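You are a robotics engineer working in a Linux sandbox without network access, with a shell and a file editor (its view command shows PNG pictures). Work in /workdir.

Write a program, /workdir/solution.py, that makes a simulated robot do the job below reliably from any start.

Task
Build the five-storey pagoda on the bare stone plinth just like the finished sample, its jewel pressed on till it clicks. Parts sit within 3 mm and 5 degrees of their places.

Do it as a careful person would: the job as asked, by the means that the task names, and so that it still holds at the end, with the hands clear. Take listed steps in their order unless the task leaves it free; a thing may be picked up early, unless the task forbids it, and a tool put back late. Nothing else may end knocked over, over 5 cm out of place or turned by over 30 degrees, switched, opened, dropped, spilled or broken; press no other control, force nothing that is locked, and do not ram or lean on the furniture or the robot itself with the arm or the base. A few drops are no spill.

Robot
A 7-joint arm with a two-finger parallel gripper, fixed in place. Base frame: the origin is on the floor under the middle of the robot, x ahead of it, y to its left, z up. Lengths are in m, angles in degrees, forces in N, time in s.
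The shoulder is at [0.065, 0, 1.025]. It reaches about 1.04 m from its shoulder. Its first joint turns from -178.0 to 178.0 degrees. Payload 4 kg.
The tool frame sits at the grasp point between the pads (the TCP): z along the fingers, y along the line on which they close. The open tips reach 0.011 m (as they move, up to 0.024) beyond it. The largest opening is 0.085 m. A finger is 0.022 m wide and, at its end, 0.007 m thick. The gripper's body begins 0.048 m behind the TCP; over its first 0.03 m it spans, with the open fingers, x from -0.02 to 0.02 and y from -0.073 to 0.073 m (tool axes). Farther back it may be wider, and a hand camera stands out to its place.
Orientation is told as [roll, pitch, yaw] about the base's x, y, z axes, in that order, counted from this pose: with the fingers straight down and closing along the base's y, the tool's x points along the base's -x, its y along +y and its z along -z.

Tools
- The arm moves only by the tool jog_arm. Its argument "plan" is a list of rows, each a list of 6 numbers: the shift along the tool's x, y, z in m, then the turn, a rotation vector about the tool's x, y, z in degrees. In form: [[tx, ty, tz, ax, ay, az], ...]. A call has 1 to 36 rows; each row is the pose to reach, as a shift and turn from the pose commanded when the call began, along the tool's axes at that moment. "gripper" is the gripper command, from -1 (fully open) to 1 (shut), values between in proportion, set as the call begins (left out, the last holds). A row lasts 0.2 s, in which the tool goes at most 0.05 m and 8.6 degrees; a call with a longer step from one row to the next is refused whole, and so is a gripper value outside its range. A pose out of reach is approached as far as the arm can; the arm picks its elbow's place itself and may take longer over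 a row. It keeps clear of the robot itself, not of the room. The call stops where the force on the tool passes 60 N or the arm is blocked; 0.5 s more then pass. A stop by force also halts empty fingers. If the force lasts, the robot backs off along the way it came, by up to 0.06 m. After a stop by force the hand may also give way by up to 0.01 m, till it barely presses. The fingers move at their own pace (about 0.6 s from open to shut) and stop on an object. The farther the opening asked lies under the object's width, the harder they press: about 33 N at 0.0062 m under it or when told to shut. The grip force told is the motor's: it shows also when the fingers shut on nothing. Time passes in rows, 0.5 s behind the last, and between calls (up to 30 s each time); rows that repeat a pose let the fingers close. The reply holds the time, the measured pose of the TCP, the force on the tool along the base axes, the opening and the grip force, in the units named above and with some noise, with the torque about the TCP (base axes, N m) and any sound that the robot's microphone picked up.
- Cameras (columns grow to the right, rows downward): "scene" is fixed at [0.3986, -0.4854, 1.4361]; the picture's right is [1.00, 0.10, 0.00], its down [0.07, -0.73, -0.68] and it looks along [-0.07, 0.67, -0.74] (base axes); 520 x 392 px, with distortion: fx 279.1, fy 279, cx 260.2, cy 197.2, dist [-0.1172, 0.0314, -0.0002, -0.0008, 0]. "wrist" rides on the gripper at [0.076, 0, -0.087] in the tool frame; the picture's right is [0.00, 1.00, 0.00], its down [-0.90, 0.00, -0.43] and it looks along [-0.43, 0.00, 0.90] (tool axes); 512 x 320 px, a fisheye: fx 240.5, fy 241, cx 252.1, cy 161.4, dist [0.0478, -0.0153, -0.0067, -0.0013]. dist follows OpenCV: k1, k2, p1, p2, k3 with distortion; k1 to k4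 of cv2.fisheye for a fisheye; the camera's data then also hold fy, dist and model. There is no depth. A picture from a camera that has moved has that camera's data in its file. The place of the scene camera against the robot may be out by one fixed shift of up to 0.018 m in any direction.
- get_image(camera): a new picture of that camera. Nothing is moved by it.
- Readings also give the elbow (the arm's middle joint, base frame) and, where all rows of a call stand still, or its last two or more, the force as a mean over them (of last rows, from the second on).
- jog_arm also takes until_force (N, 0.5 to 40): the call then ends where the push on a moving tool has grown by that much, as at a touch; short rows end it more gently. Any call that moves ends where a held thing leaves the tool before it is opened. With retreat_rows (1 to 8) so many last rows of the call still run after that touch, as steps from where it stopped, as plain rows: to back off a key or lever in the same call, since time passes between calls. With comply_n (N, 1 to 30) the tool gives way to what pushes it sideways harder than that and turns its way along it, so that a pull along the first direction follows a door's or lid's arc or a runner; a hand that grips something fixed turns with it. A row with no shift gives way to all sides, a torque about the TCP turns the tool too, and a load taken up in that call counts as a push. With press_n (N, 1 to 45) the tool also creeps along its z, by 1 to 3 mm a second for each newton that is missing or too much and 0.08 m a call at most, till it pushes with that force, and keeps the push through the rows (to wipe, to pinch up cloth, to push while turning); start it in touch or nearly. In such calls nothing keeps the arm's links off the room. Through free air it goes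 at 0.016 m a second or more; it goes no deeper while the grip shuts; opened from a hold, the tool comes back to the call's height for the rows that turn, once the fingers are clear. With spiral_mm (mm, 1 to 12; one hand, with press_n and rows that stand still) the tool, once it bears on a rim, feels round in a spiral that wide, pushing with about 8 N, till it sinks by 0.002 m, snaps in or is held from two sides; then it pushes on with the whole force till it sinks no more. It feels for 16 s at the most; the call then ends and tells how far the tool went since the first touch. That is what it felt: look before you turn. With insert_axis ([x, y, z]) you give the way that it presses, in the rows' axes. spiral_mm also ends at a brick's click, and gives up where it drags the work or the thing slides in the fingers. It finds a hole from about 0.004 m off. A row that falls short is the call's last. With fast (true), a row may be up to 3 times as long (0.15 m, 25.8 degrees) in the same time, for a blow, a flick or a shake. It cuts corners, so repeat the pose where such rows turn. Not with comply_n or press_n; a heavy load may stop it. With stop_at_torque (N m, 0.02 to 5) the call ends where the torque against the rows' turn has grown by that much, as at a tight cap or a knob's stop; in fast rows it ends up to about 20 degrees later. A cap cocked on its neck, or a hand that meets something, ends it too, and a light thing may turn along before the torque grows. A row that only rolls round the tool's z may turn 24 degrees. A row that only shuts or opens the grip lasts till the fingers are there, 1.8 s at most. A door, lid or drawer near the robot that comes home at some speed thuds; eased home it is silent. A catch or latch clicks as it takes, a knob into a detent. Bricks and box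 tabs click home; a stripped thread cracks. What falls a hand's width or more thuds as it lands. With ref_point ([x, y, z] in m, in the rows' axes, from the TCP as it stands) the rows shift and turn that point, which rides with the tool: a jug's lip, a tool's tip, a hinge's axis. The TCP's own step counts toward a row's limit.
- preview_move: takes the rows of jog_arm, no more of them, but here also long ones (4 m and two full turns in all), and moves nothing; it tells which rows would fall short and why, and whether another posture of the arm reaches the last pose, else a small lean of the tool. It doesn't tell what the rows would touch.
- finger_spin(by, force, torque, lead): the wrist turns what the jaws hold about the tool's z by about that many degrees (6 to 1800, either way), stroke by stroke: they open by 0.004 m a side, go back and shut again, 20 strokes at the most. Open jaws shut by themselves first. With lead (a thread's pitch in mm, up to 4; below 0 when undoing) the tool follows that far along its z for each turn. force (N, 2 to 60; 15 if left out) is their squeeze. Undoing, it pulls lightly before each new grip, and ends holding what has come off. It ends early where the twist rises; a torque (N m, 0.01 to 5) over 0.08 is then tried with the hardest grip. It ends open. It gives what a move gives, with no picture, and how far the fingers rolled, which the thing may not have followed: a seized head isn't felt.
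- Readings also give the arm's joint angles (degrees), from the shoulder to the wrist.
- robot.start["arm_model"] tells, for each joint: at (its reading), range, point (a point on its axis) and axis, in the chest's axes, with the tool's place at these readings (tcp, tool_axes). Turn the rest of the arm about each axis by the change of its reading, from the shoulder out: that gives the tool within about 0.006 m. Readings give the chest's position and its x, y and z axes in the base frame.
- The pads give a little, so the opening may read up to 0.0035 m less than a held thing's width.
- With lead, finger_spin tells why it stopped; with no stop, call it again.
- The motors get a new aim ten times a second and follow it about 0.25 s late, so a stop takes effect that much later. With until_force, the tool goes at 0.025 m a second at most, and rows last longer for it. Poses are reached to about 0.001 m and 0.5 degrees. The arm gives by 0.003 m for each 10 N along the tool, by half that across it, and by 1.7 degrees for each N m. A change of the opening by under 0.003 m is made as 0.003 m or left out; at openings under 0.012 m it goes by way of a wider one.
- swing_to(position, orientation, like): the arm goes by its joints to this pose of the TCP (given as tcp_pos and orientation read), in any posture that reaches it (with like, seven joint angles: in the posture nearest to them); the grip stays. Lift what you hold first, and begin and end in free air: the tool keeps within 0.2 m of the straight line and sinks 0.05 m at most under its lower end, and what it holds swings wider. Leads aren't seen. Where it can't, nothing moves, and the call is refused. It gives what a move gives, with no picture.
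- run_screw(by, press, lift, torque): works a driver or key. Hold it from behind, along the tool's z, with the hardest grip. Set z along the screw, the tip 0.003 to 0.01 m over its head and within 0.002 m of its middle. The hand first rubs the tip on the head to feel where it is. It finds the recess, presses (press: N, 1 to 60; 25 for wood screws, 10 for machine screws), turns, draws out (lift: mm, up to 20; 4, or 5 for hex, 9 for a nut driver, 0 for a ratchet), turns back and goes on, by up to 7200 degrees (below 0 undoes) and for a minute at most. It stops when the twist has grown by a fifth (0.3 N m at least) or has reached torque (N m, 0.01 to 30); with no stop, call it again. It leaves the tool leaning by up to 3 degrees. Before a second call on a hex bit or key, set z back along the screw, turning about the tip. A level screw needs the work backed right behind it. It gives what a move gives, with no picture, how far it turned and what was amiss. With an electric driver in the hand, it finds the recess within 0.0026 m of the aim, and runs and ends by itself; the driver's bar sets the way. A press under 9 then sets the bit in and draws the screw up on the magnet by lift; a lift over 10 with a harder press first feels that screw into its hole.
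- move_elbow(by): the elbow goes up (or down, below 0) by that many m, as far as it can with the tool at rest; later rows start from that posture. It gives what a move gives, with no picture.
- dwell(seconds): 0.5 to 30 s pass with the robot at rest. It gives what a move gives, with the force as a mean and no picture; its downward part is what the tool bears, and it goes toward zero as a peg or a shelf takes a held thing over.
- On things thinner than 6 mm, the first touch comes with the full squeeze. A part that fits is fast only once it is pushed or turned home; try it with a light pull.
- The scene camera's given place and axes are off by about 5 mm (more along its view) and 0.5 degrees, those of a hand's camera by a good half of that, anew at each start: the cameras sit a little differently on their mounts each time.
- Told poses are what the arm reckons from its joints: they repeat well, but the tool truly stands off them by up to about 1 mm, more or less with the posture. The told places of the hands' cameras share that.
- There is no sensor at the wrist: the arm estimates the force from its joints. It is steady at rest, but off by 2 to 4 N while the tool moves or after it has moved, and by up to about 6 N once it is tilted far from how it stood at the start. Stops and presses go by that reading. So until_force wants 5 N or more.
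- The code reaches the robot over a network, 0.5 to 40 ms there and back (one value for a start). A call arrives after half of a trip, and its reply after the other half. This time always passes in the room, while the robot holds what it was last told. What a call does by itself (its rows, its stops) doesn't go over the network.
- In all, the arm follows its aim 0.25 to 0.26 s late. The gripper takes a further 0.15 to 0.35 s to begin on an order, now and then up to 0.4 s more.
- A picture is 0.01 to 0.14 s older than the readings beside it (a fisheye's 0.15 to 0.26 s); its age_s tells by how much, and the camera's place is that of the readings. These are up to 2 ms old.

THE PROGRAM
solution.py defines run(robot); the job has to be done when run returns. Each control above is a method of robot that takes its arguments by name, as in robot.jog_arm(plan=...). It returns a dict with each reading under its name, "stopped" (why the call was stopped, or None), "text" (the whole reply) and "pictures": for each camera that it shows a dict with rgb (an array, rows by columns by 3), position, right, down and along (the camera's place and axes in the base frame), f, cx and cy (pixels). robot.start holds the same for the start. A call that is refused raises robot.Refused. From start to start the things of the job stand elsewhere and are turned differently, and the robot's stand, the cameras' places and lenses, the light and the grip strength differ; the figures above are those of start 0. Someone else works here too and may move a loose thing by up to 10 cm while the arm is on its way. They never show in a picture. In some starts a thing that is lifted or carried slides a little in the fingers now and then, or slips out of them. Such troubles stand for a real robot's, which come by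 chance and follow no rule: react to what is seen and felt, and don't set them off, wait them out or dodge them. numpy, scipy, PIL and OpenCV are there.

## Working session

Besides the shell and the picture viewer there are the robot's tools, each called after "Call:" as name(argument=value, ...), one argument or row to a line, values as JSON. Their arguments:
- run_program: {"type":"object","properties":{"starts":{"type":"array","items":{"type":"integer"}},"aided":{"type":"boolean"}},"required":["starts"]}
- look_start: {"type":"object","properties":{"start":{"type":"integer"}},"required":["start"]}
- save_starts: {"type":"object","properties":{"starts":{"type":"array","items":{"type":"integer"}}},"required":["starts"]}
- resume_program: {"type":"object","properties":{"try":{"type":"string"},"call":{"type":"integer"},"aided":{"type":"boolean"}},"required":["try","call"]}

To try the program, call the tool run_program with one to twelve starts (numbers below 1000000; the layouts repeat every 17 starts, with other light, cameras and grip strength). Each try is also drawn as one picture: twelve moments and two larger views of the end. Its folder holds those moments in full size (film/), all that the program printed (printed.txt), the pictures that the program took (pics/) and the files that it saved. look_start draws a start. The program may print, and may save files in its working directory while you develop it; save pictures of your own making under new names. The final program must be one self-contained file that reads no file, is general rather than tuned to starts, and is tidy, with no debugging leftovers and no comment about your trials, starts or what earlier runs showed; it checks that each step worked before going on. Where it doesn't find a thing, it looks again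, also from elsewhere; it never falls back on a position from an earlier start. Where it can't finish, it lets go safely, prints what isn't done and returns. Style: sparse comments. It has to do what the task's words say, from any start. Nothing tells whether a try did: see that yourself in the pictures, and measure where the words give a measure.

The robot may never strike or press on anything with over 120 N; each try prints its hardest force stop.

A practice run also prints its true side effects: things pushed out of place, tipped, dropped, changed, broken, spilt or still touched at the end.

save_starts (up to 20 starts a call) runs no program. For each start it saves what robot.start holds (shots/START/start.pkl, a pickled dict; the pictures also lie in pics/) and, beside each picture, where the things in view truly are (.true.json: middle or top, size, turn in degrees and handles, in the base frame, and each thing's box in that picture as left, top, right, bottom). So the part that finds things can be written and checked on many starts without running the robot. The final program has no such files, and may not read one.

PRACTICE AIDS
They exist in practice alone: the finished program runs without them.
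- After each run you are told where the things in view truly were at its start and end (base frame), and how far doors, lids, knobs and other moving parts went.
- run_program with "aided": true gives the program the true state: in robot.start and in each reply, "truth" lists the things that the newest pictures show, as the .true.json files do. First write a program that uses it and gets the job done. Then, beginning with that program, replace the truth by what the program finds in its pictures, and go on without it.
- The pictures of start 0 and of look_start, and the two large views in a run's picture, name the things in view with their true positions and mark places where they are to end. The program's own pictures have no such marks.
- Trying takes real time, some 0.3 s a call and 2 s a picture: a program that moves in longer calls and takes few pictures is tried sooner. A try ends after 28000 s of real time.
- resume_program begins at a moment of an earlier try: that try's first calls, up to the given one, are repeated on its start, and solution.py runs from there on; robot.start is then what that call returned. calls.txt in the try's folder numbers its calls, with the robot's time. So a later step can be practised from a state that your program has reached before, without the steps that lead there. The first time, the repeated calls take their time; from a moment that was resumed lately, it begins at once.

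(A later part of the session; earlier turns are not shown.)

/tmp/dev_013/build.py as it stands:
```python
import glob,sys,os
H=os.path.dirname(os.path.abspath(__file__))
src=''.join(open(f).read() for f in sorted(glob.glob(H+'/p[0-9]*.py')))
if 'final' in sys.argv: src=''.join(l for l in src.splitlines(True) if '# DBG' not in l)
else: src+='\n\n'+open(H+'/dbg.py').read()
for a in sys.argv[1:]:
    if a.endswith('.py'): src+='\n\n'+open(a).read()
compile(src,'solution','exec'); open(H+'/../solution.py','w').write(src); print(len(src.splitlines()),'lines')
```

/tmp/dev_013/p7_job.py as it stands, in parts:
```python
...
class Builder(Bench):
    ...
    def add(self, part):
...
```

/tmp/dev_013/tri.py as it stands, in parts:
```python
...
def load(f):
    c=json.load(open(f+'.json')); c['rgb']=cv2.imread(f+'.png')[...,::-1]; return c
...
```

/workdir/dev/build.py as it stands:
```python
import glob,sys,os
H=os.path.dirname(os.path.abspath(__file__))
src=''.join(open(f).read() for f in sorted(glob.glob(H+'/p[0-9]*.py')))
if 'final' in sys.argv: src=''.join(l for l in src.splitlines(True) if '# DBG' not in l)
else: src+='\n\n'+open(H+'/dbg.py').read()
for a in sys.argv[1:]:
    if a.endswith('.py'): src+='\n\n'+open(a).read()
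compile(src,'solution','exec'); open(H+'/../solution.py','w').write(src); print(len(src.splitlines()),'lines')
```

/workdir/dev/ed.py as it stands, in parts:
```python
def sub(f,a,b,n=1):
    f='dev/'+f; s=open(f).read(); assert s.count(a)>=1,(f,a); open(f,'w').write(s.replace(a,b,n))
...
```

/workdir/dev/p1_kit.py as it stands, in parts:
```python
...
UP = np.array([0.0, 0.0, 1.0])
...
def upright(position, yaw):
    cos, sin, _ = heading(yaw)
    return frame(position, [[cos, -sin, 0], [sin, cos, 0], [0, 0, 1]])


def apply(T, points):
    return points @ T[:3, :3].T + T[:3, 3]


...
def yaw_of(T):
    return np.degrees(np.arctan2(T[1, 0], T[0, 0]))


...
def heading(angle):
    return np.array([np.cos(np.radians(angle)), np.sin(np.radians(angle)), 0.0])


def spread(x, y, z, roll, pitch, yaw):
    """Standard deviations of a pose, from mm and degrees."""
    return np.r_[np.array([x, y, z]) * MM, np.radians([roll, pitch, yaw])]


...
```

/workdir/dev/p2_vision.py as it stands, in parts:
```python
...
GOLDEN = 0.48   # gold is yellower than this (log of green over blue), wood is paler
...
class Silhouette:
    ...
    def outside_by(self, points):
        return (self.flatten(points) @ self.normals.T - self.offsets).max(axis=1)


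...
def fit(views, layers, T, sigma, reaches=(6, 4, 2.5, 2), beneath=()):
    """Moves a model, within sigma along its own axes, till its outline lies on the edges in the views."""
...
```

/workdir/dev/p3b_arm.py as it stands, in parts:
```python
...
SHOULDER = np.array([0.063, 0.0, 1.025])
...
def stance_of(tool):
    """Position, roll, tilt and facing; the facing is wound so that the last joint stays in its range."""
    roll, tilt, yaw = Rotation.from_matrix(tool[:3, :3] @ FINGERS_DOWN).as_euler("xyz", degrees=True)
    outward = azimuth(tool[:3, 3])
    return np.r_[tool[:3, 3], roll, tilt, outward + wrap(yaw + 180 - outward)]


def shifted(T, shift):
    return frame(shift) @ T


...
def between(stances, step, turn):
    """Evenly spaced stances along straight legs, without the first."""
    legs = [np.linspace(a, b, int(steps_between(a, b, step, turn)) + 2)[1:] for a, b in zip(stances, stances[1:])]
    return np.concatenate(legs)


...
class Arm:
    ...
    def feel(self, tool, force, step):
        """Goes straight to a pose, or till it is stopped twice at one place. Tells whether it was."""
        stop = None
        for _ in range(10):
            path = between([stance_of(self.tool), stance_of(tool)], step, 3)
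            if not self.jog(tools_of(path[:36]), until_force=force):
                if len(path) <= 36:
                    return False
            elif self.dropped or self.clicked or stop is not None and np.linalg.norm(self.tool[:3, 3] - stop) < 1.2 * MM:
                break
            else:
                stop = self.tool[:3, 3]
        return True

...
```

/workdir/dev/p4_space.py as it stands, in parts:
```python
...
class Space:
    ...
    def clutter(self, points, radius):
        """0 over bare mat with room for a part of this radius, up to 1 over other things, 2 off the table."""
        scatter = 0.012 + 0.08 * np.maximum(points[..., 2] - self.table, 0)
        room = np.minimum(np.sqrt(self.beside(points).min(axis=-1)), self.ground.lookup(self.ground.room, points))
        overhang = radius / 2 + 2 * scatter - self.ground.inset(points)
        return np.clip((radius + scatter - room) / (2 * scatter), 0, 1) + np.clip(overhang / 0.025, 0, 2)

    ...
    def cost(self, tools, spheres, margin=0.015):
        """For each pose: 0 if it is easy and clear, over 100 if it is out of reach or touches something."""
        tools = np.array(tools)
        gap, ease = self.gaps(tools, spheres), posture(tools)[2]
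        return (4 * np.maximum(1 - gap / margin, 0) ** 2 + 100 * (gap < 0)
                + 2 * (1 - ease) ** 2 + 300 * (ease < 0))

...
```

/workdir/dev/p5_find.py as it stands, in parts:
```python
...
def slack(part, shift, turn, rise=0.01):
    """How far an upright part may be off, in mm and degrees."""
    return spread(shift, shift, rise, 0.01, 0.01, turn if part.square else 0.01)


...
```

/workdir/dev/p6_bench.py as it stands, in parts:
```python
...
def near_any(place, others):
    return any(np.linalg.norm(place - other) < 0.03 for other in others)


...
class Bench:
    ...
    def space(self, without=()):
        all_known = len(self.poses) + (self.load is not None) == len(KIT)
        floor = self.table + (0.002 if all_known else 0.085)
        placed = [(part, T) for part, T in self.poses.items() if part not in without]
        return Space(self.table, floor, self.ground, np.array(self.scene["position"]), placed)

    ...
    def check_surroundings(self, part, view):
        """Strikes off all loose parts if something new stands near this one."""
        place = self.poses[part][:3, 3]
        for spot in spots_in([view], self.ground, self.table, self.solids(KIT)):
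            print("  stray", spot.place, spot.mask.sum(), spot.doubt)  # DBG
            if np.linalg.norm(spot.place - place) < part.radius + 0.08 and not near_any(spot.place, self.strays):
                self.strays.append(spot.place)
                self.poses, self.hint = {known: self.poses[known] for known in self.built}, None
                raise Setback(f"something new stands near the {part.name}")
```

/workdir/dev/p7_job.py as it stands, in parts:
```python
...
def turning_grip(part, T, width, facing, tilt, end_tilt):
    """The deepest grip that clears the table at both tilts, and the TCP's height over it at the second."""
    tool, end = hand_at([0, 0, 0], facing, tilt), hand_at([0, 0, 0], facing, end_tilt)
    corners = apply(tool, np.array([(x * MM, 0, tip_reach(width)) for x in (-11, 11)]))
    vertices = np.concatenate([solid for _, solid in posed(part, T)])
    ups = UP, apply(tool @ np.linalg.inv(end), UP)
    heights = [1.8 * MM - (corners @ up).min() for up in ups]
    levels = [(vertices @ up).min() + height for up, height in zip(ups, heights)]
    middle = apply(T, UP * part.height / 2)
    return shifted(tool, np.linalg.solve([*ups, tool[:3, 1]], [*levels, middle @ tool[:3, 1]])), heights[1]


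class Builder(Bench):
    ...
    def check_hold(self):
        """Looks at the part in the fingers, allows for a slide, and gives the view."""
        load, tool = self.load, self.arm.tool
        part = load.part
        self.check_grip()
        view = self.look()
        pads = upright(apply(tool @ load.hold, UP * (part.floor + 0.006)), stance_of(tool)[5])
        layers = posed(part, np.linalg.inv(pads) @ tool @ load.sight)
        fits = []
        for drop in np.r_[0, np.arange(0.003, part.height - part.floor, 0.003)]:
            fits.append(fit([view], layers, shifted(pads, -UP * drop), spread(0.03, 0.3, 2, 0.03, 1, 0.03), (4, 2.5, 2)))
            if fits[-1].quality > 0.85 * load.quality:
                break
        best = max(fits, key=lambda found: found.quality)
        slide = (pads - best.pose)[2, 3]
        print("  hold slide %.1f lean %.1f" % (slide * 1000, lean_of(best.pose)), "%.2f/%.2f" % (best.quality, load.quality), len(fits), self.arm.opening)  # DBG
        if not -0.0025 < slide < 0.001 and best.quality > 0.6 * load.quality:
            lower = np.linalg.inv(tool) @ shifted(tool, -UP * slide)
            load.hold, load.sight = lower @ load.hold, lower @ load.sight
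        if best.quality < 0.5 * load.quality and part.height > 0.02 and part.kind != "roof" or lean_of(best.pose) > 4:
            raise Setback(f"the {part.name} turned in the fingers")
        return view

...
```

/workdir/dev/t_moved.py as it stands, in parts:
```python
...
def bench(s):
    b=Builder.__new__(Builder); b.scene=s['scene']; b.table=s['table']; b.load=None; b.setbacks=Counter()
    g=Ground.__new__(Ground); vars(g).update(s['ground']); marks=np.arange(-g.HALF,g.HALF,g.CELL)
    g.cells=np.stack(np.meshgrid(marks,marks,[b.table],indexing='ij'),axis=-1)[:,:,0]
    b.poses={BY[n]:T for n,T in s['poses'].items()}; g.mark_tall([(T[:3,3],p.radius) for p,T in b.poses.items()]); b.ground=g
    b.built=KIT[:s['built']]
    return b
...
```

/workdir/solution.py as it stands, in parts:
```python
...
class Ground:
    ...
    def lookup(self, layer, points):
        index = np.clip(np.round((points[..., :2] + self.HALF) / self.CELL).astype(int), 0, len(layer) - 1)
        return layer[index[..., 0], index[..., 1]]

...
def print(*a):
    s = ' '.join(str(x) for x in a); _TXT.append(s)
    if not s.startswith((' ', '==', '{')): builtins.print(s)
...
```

View /tmp/m.png

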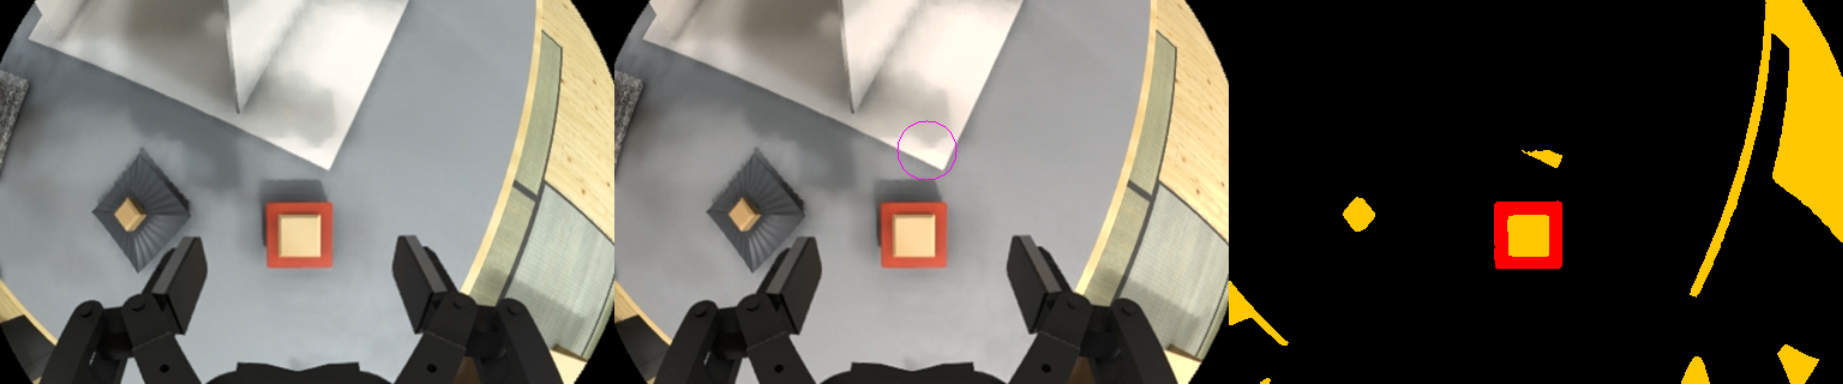

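```bash
cd /workdir; cat > /tmp/t.py <<'EOF'
import sys; sys.path.insert(0,'dev')
from t_moved import *
S=pickle.load(open('runs/032_start45/snaps.pkl','rb')); b=bench(pickle.loads(S[161]))
for p in ([0.83,0.16,0.75],[0.825,0.155,0.75],[0.835,0.165,0.75],[0.835,0.155,0.75]): builtins.print(b.ground.lookup(b.ground.room,np.array(p)))
EOF
python /tmp/t.py; python dev/build.py final; python -m pyflakes solution.py 2>&1 | head; awk 'length>125' solution.py | wc -l; awk 'length>120{print FILENAME": "FNR": "length}' solution.py | tr '\n' ';'; grep -n "DBG\|report(\|show(\|print(\|open(\|pickle" solution.py
python - <<'EOF'
import ast,re
src=open('/workdir/solution.py').read(); t=ast.parse(src)
names=set()
for n in ast.walk(t):
    if isinstance(n,(ast.FunctionDef,ast.ClassDef)): names.add(n.name)
    elif isinstance(n,ast.Name) and isinstance(n.ctx,ast.Store): names.add(n.id)
    elif isinstance(n,ast.Attribute) and isinstance(n.ctx,ast.Store): names.add(n.attr)
    elif isinstance(n,ast.alias): names.add(n.asname or n.name)
    elif isinstance(n,ast.arg): names.add(n.arg)
print([n for n in sorted(names) if len(re.findall(r'\b%s\b'%re.escape(n),src))<2])
for f in ast.walk(t):
    if isinstance(f,ast.FunctionDef):
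        st={n.id for n in ast.walk(f) if isinstance(n,ast.Name) and isinstance(n.ctx,ast.Store)}|{a.arg for a in f.args.args}
        ld={n.id for n in ast.walk(f) if isinstance(n,ast.Name) and isinstance(n.ctx,ast.Load)}
        if st-ld-{'_','self'}: print(f.name,st-ld)
attrs={n.attr for n in ast.walk(t) if isinstance(n,ast.Attribute) and isinstance(n.ctx,ast.Store)}
print('never read',attrs-{n.attr for n in ast.walk(t) if isinstance(n,ast.Attribute) and isinstance(n.ctx,ast.Load)})
EOF
grep -n "sought" solution.py
```

```text
-0.005
0.005
-0.011180339887498949
-0.005
1643 lines
python3.13: No module named pyflakes
1
solution.py: 116: 123;solution.py: 167: 123;solution.py: 236: 122;solution.py: 355: 123;solution.py: 624: 121;solution.py: 635: 124;solution.py: 659: 125;solution.py: 1236: 122;solution.py: 1303: 124;solution.py: 1306: 123;solution.py: 1379: 121;solution.py: 1414: 121;solution.py: 1423: 128;solution.py: 1607: 121;1617:                print(f"Trying again: {setback}.")
1638:        print(f"Stopped: {trouble}.")
1643:    print("Not done: " + ", ".join(left) + "." if left else "The pagoda is built and its jewel has clicked home.")
['__post_init__']
spots_in {'count'}
never read set()
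405:        self.view, self.sought = view, len(points)
407:        if self.sought:
431:    sought: int
445:    sought = sum(e.sought for e in edges)
446:    return Fit(T @ nudge(x), np.exp(-(misfit(x) / 0.9) ** 2).sum() / max(sought, 12), sought)
897:    return Fit(found.pose @ rest, found.quality, found.sought)
```

```bash
cd /workdir; for n in 116 167 236 355 624 635 659 1236 1303 1306 1379 1414 1423 1607; do sed -n ${n}p solution.py; done; grep -n "sought" dev/p*.py | cut -c1-200; grep -n "labels, count = ndimage.label(patches)" dev/p5_find.py
```

```text
        leans = {"storey": [90, 180], "foot": [90, 180], "bead": [90, 180], "mast": [98], "jewel": [90]}.get(self.kind, [])
    return upright([*apply(T, UP * part.height / 2)[:2], vertices[:, 2].min()], np.degrees(np.arctan2(along[1], along[0])))
        border, golden = (np.bincount(around[where], minlength=count + 1) for where in (around > 0, self.yellow > GOLDEN))
            keep &= (wall[2] < 0.01) | ((points - low) @ wall > 0.1 * wall @ wall) | (hull.outside_by(points + wall) < -16)
            elif self.dropped or self.clicked or stop is not None and np.linalg.norm(self.tool[:3, 3] - stop) < 1.2 * MM:
                path = between([stance_of(self.tool), stance_of(shifted(touch, -UP * (0.003 + 0.0003 * force)))], 0.0007, 3)
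                boxes.append((*apply(base, (low + high) / 2)[:2], *base[:2, 0], *(high - low)[:2] / 2, base[2, 3] + high[2]))
                costs = sum(space.cost([shifted(tool, UP * rise * share) for tool in tools], spheres) for share in (0, 1))
        places = places[(space.clutter(places, part.half + 0.01) == 0) & (np.linalg.norm(places - SHOULDER, axis=1) < 0.78)]
        costs = 4 * np.linalg.norm(places - self.poses[part][:3, 3], axis=1) + 3 * space.clutter(places, part.half + 0.035)
            fits.append(fit([view], layers, shifted(pads, -UP * drop), spread(0.03, 0.3, 2, 0.03, 1, 0.03), (4, 2.5, 2)))
        own = max((fit(views, top.layers, upright(T[:3, 3], yaw_of(T) + turn), slack(top, 1, 8, 1), (3, 2.5, 2), beneath)
        tools = np.array([shifted(tool, heading(facing + side) * (part.half + gap) + UP * rise) for side, gap, rise in options])
        return jobs + ["press the jewel home"] * (not self.arm.clicked) + ["check the tower's top"] * self.tower_in_doubt
dev/p2_vision.py:236:        self.view, self.sought = view, len(points)
dev/p2_vision.py:238:        if self.sought:
dev/p2_vision.py:262:    sought: int
dev/p2_vision.py:276:    sought = sum(e.sought for e in edges)
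dev/p2_vision.py:277:    return Fit(T @ nudge(x), np.exp(-(misfit(x) / 0.9) ** 2).sum() / max(sought, 12), sought)
dev/p5_find.py:137:    return Fit(found.pose @ rest, found.quality, found.sought)
dev/p7_job.py:81:        print("  fit", show(footing(part, found.pose)), "%.2f %.2f" % (found.quality, filled), found.sought)  # DBG
dev/p7_job.py:123:        print("  sight", show(np.linalg.inv(load.hold) @ load.sight), "%.2f" % sight.quality, sight.sought)  # DBG
dev/p7_job.py:230:        print("  top", show(found.pose), "%.2f" % found.quality, found.sought, "was", show(base))  # DBG
dev/p7_job.py:247:        print("  own", show(own.pose), "%.2f" % own.quality, own.sought)  # DBG
83:            labels, count = ndimage.label(patches)
```

```bash
cd /workdir; cp -r dev /tmp/dev_backup_033; cat > /tmp/e.py <<'EOF'
import sys; sys.path.insert(0,'dev')
from ed import *
sub('p1_kit.py','''        leans = {"storey": [90, 180], "foot": [90, 180], "bead": [90, 180], "mast": [98], "jewel": [90]}.get(self.kind, [])
''','''        leans = {"plinth": [], "roof": [], "mast": [98], "jewel": [90]}.get(self.kind, [90, 180])
''')
sub('p1_kit.py','''    return upright([*apply(T, UP * part.height / 2)[:2], vertices[:, 2].min()], np.degrees(np.arctan2(along[1], along[0])))
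''','''    middle = apply(T, UP * part.height / 2)
    return upright([*middle[:2], vertices[:, 2].min()], np.degrees(np.arctan2(along[1], along[0])))
''')
sub('p2_vision.py','''        border, golden = (np.bincount(around[where], minlength=count + 1) for where in (around > 0, self.yellow > GOLDEN))
''','''        border = np.bincount(around[around > 0], minlength=count + 1)
        golden = np.bincount(around[self.yellow > GOLDEN], minlength=count + 1)
''')
sub('p2_vision.py','''            keep &= (wall[2] < 0.01) | ((points - low) @ wall > 0.1 * wall @ wall) | (hull.outside_by(points + wall) < -16)
''','''            raised = (points - low) @ wall > 0.1 * wall @ wall
            keep &= (wall[2] < 0.01) | raised | (hull.outside_by(points + wall) < -16)
''')
sub('p2_vision.py','''    sought: int
''','')
sub('p2_vision.py','''max(sought, 12), sought)''','''max(sought, 12))''')
sub('p5_find.py','''found.quality, found.sought)''','''found.quality)''')
sub('p5_find.py','''labels, count = ndimage.label(patches)''','''labels = ndimage.label(patches)[0]''')
s=open('dev/p7_job.py').read()
for a in ('found','sight','own'): s=s.replace(', %s.sought'%a,'')
open('dev/p7_job.py','w').write(s)
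sub('p3b_arm.py','''        stop = None
        for _ in range(10):''','''        stop = np.full(3, np.inf)
        for _ in range(10):''')
sub('p3b_arm.py''','''self.clicked or stop is not None and np.linalg''','''self.clicked or np.linalg''')
sub('p3b_arm.py','''                path = between([stance_of(self.tool), stance_of(shifted(touch, -UP * (0.003 + 0.0003 * force)))], 0.0007, 3)
''','''                end = shifted(touch, -UP * (0.003 + 0.0003 * force))
                path = between([stance_of(self.tool), stance_of(end)], 0.0007, 3)
''')
sub('p4_space.py','''                boxes.append((*apply(base, (low + high) / 2)[:2], *base[:2, 0], *(high - low)[:2] / 2, base[2, 3] + high[2]))
''','''                middle, halves = apply(base, (low + high) / 2), (high - low) / 2
                boxes.append((*middle[:2], *base[:2, 0], *halves[:2], base[2, 3] + high[2]))
''')
f='p7_job.py'
sub(f,'''                costs = sum(space.cost([shifted(tool, UP * rise * share) for tool in tools], spheres) for share in (0, 1))
''','''                costs = sum(space.cost([shifted(tool, UP * z) for tool in tools], spheres) for z in (0, rise))
''')
sub(f,'''        places = places[(space.clutter(places, part.half + 0.01) == 0) & (np.linalg.norm(places - SHOULDER, axis=1) < 0.78)]
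''','''        in_reach = np.linalg.norm(places - SHOULDER, axis=1) < 0.78
        places = places[in_reach & (space.clutter(places, part.half + 0.01) == 0)]
''')
sub(f,'''        costs = 4 * np.linalg.norm(places - self.poses[part][:3, 3], axis=1) + 3 * space.clutter(places, part.half + 0.035)
''','''        distances = np.linalg.norm(places - self.poses[part][:3, 3], axis=1)
        costs = 4 * distances + 3 * space.clutter(places, part.half + 0.035)
''')
sub(f,'''        fits = []
        for drop in''','''        fits, sigma = [], spread(0.03, 0.3, 2, 0.03, 1, 0.03)
        for drop in''')
sub(f,'''shifted(pads, -UP * drop), spread(0.03, 0.3, 2, 0.03, 1, 0.03), (4, 2.5, 2)))''','''shifted(pads, -UP * drop), sigma, (4, 2.5, 2)))''')
sub(f,'''        own = max((fit(views, top.layers, upright(T[:3, 3], yaw_of(T) + turn), slack(top, 1, 8, 1), (3, 2.5, 2), beneath)
                   for turn in range(0, 90 if top.square else 1, 15)), key=lambda found: found.quality)
''','''        guesses = [upright(T[:3, 3], yaw_of(T) + turn) for turn in range(0, 90 if top.square else 1, 15)]
        fits = [fit(views, top.layers, guess, slack(top, 1, 8, 1), (3, 2.5, 2), beneath) for guess in guesses]
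        own = max(fits, key=lambda found: found.quality)
''')
sub(f,'''        tools = np.array([shifted(tool, heading(facing + side) * (part.half + gap) + UP * rise) for side, gap, rise in options])
''','''        tools = np.array([shifted(tool, heading(facing + side) * (part.half + gap) + UP * rise)
                          for side, gap, rise in options])
''')
sub(f,'''        return jobs + ["press the jewel home"] * (not self.arm.clicked) + ["check the tower's top"] * self.tower_in_doubt
''','''        jobs += ["press the jewel home"] * (not self.arm.clicked)
        return jobs + ["check the tower's top"] * self.tower_in_doubt
''')
sub('p6_bench.py','''            if np.linalg.norm(spot.place - place) < part.radius + 0.08 and not near_any(spot.place, self.strays):
''','''            close = np.linalg.norm(spot.place - place) < part.radius + 0.08
            on_mat = self.ground.lookup(self.ground.room, spot.place) > 0.006
            if close and on_mat and not near_any(spot.place, self.strays):
''')
EOF
python /tmp/e.py && python dev/build.py final && awk 'length>120' solution.py; grep -n "clicked" solution.py
```

```text
1654 lines
560:        self.clicked = False
582:        self.clicked |= any(sound in str(self.reading.get("heard")) for sound in ("snap", "click"))
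626:            elif self.dropped or self.clicked or np.linalg.norm(self.tool[:3, 3] - stop) < 1.2 * MM:
636:            if not self.clicked and not self.dropped and (touch - self.tool)[2, 3] < 0.003:
1457:        arm.clicked = False
1461:            if left < (0.003 if self.load.part is JEWEL else 0.002) or arm.clicked or arm.dropped:
1496:            if left < 0.0028 or arm.clicked:
1546:        """Presses with the shut fingers on a jewel that sits on the mast but has not clicked."""
1553:        if not arm.clicked:
1617:        jobs += ["press the jewel home"] * (not self.arm.clicked)
1654:    print("Not done: " + ", ".join(left) + "." if left else "The pagoda is built and its jewel has clicked home.")
```

```bash
cd /workdir; grep -h -o "'heard': [^}]*" runs/032*/trace.txt | sort | uniq -c; cat dev/simbatch.sh; python dev/build.py; timeout 560 env P=2 dev/simbatch.sh 7 0.3 0.03 3 9; grep -h "RESULT\|Stopped\|BAD\|Error" /tmp/simlog/{3,9}_7* 2>/dev/null || ls /tmp/simlog | tail
```

```text
     11 'heard': 'snap'
#!/bin/bash
# usage: simbatch.sh seed slip moves starts...
seed=$1; slip=$2; moves=$3; shift 3
for s in "$@"; do echo $s; done | xargs -P ${P:-1} -I{} sh -c "OMP_NUM_THREADS=1 python dev/sim.py {} $seed $slip $moves > /tmp/simlog/{}_$seed.txt 2>&1"
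1728 lines
RESULT 3 7 tower 17 clicked True off 1.0 t 865 real 53
RESULT 9 7 tower 17 clicked True off 0.9 t 659 real 43
```

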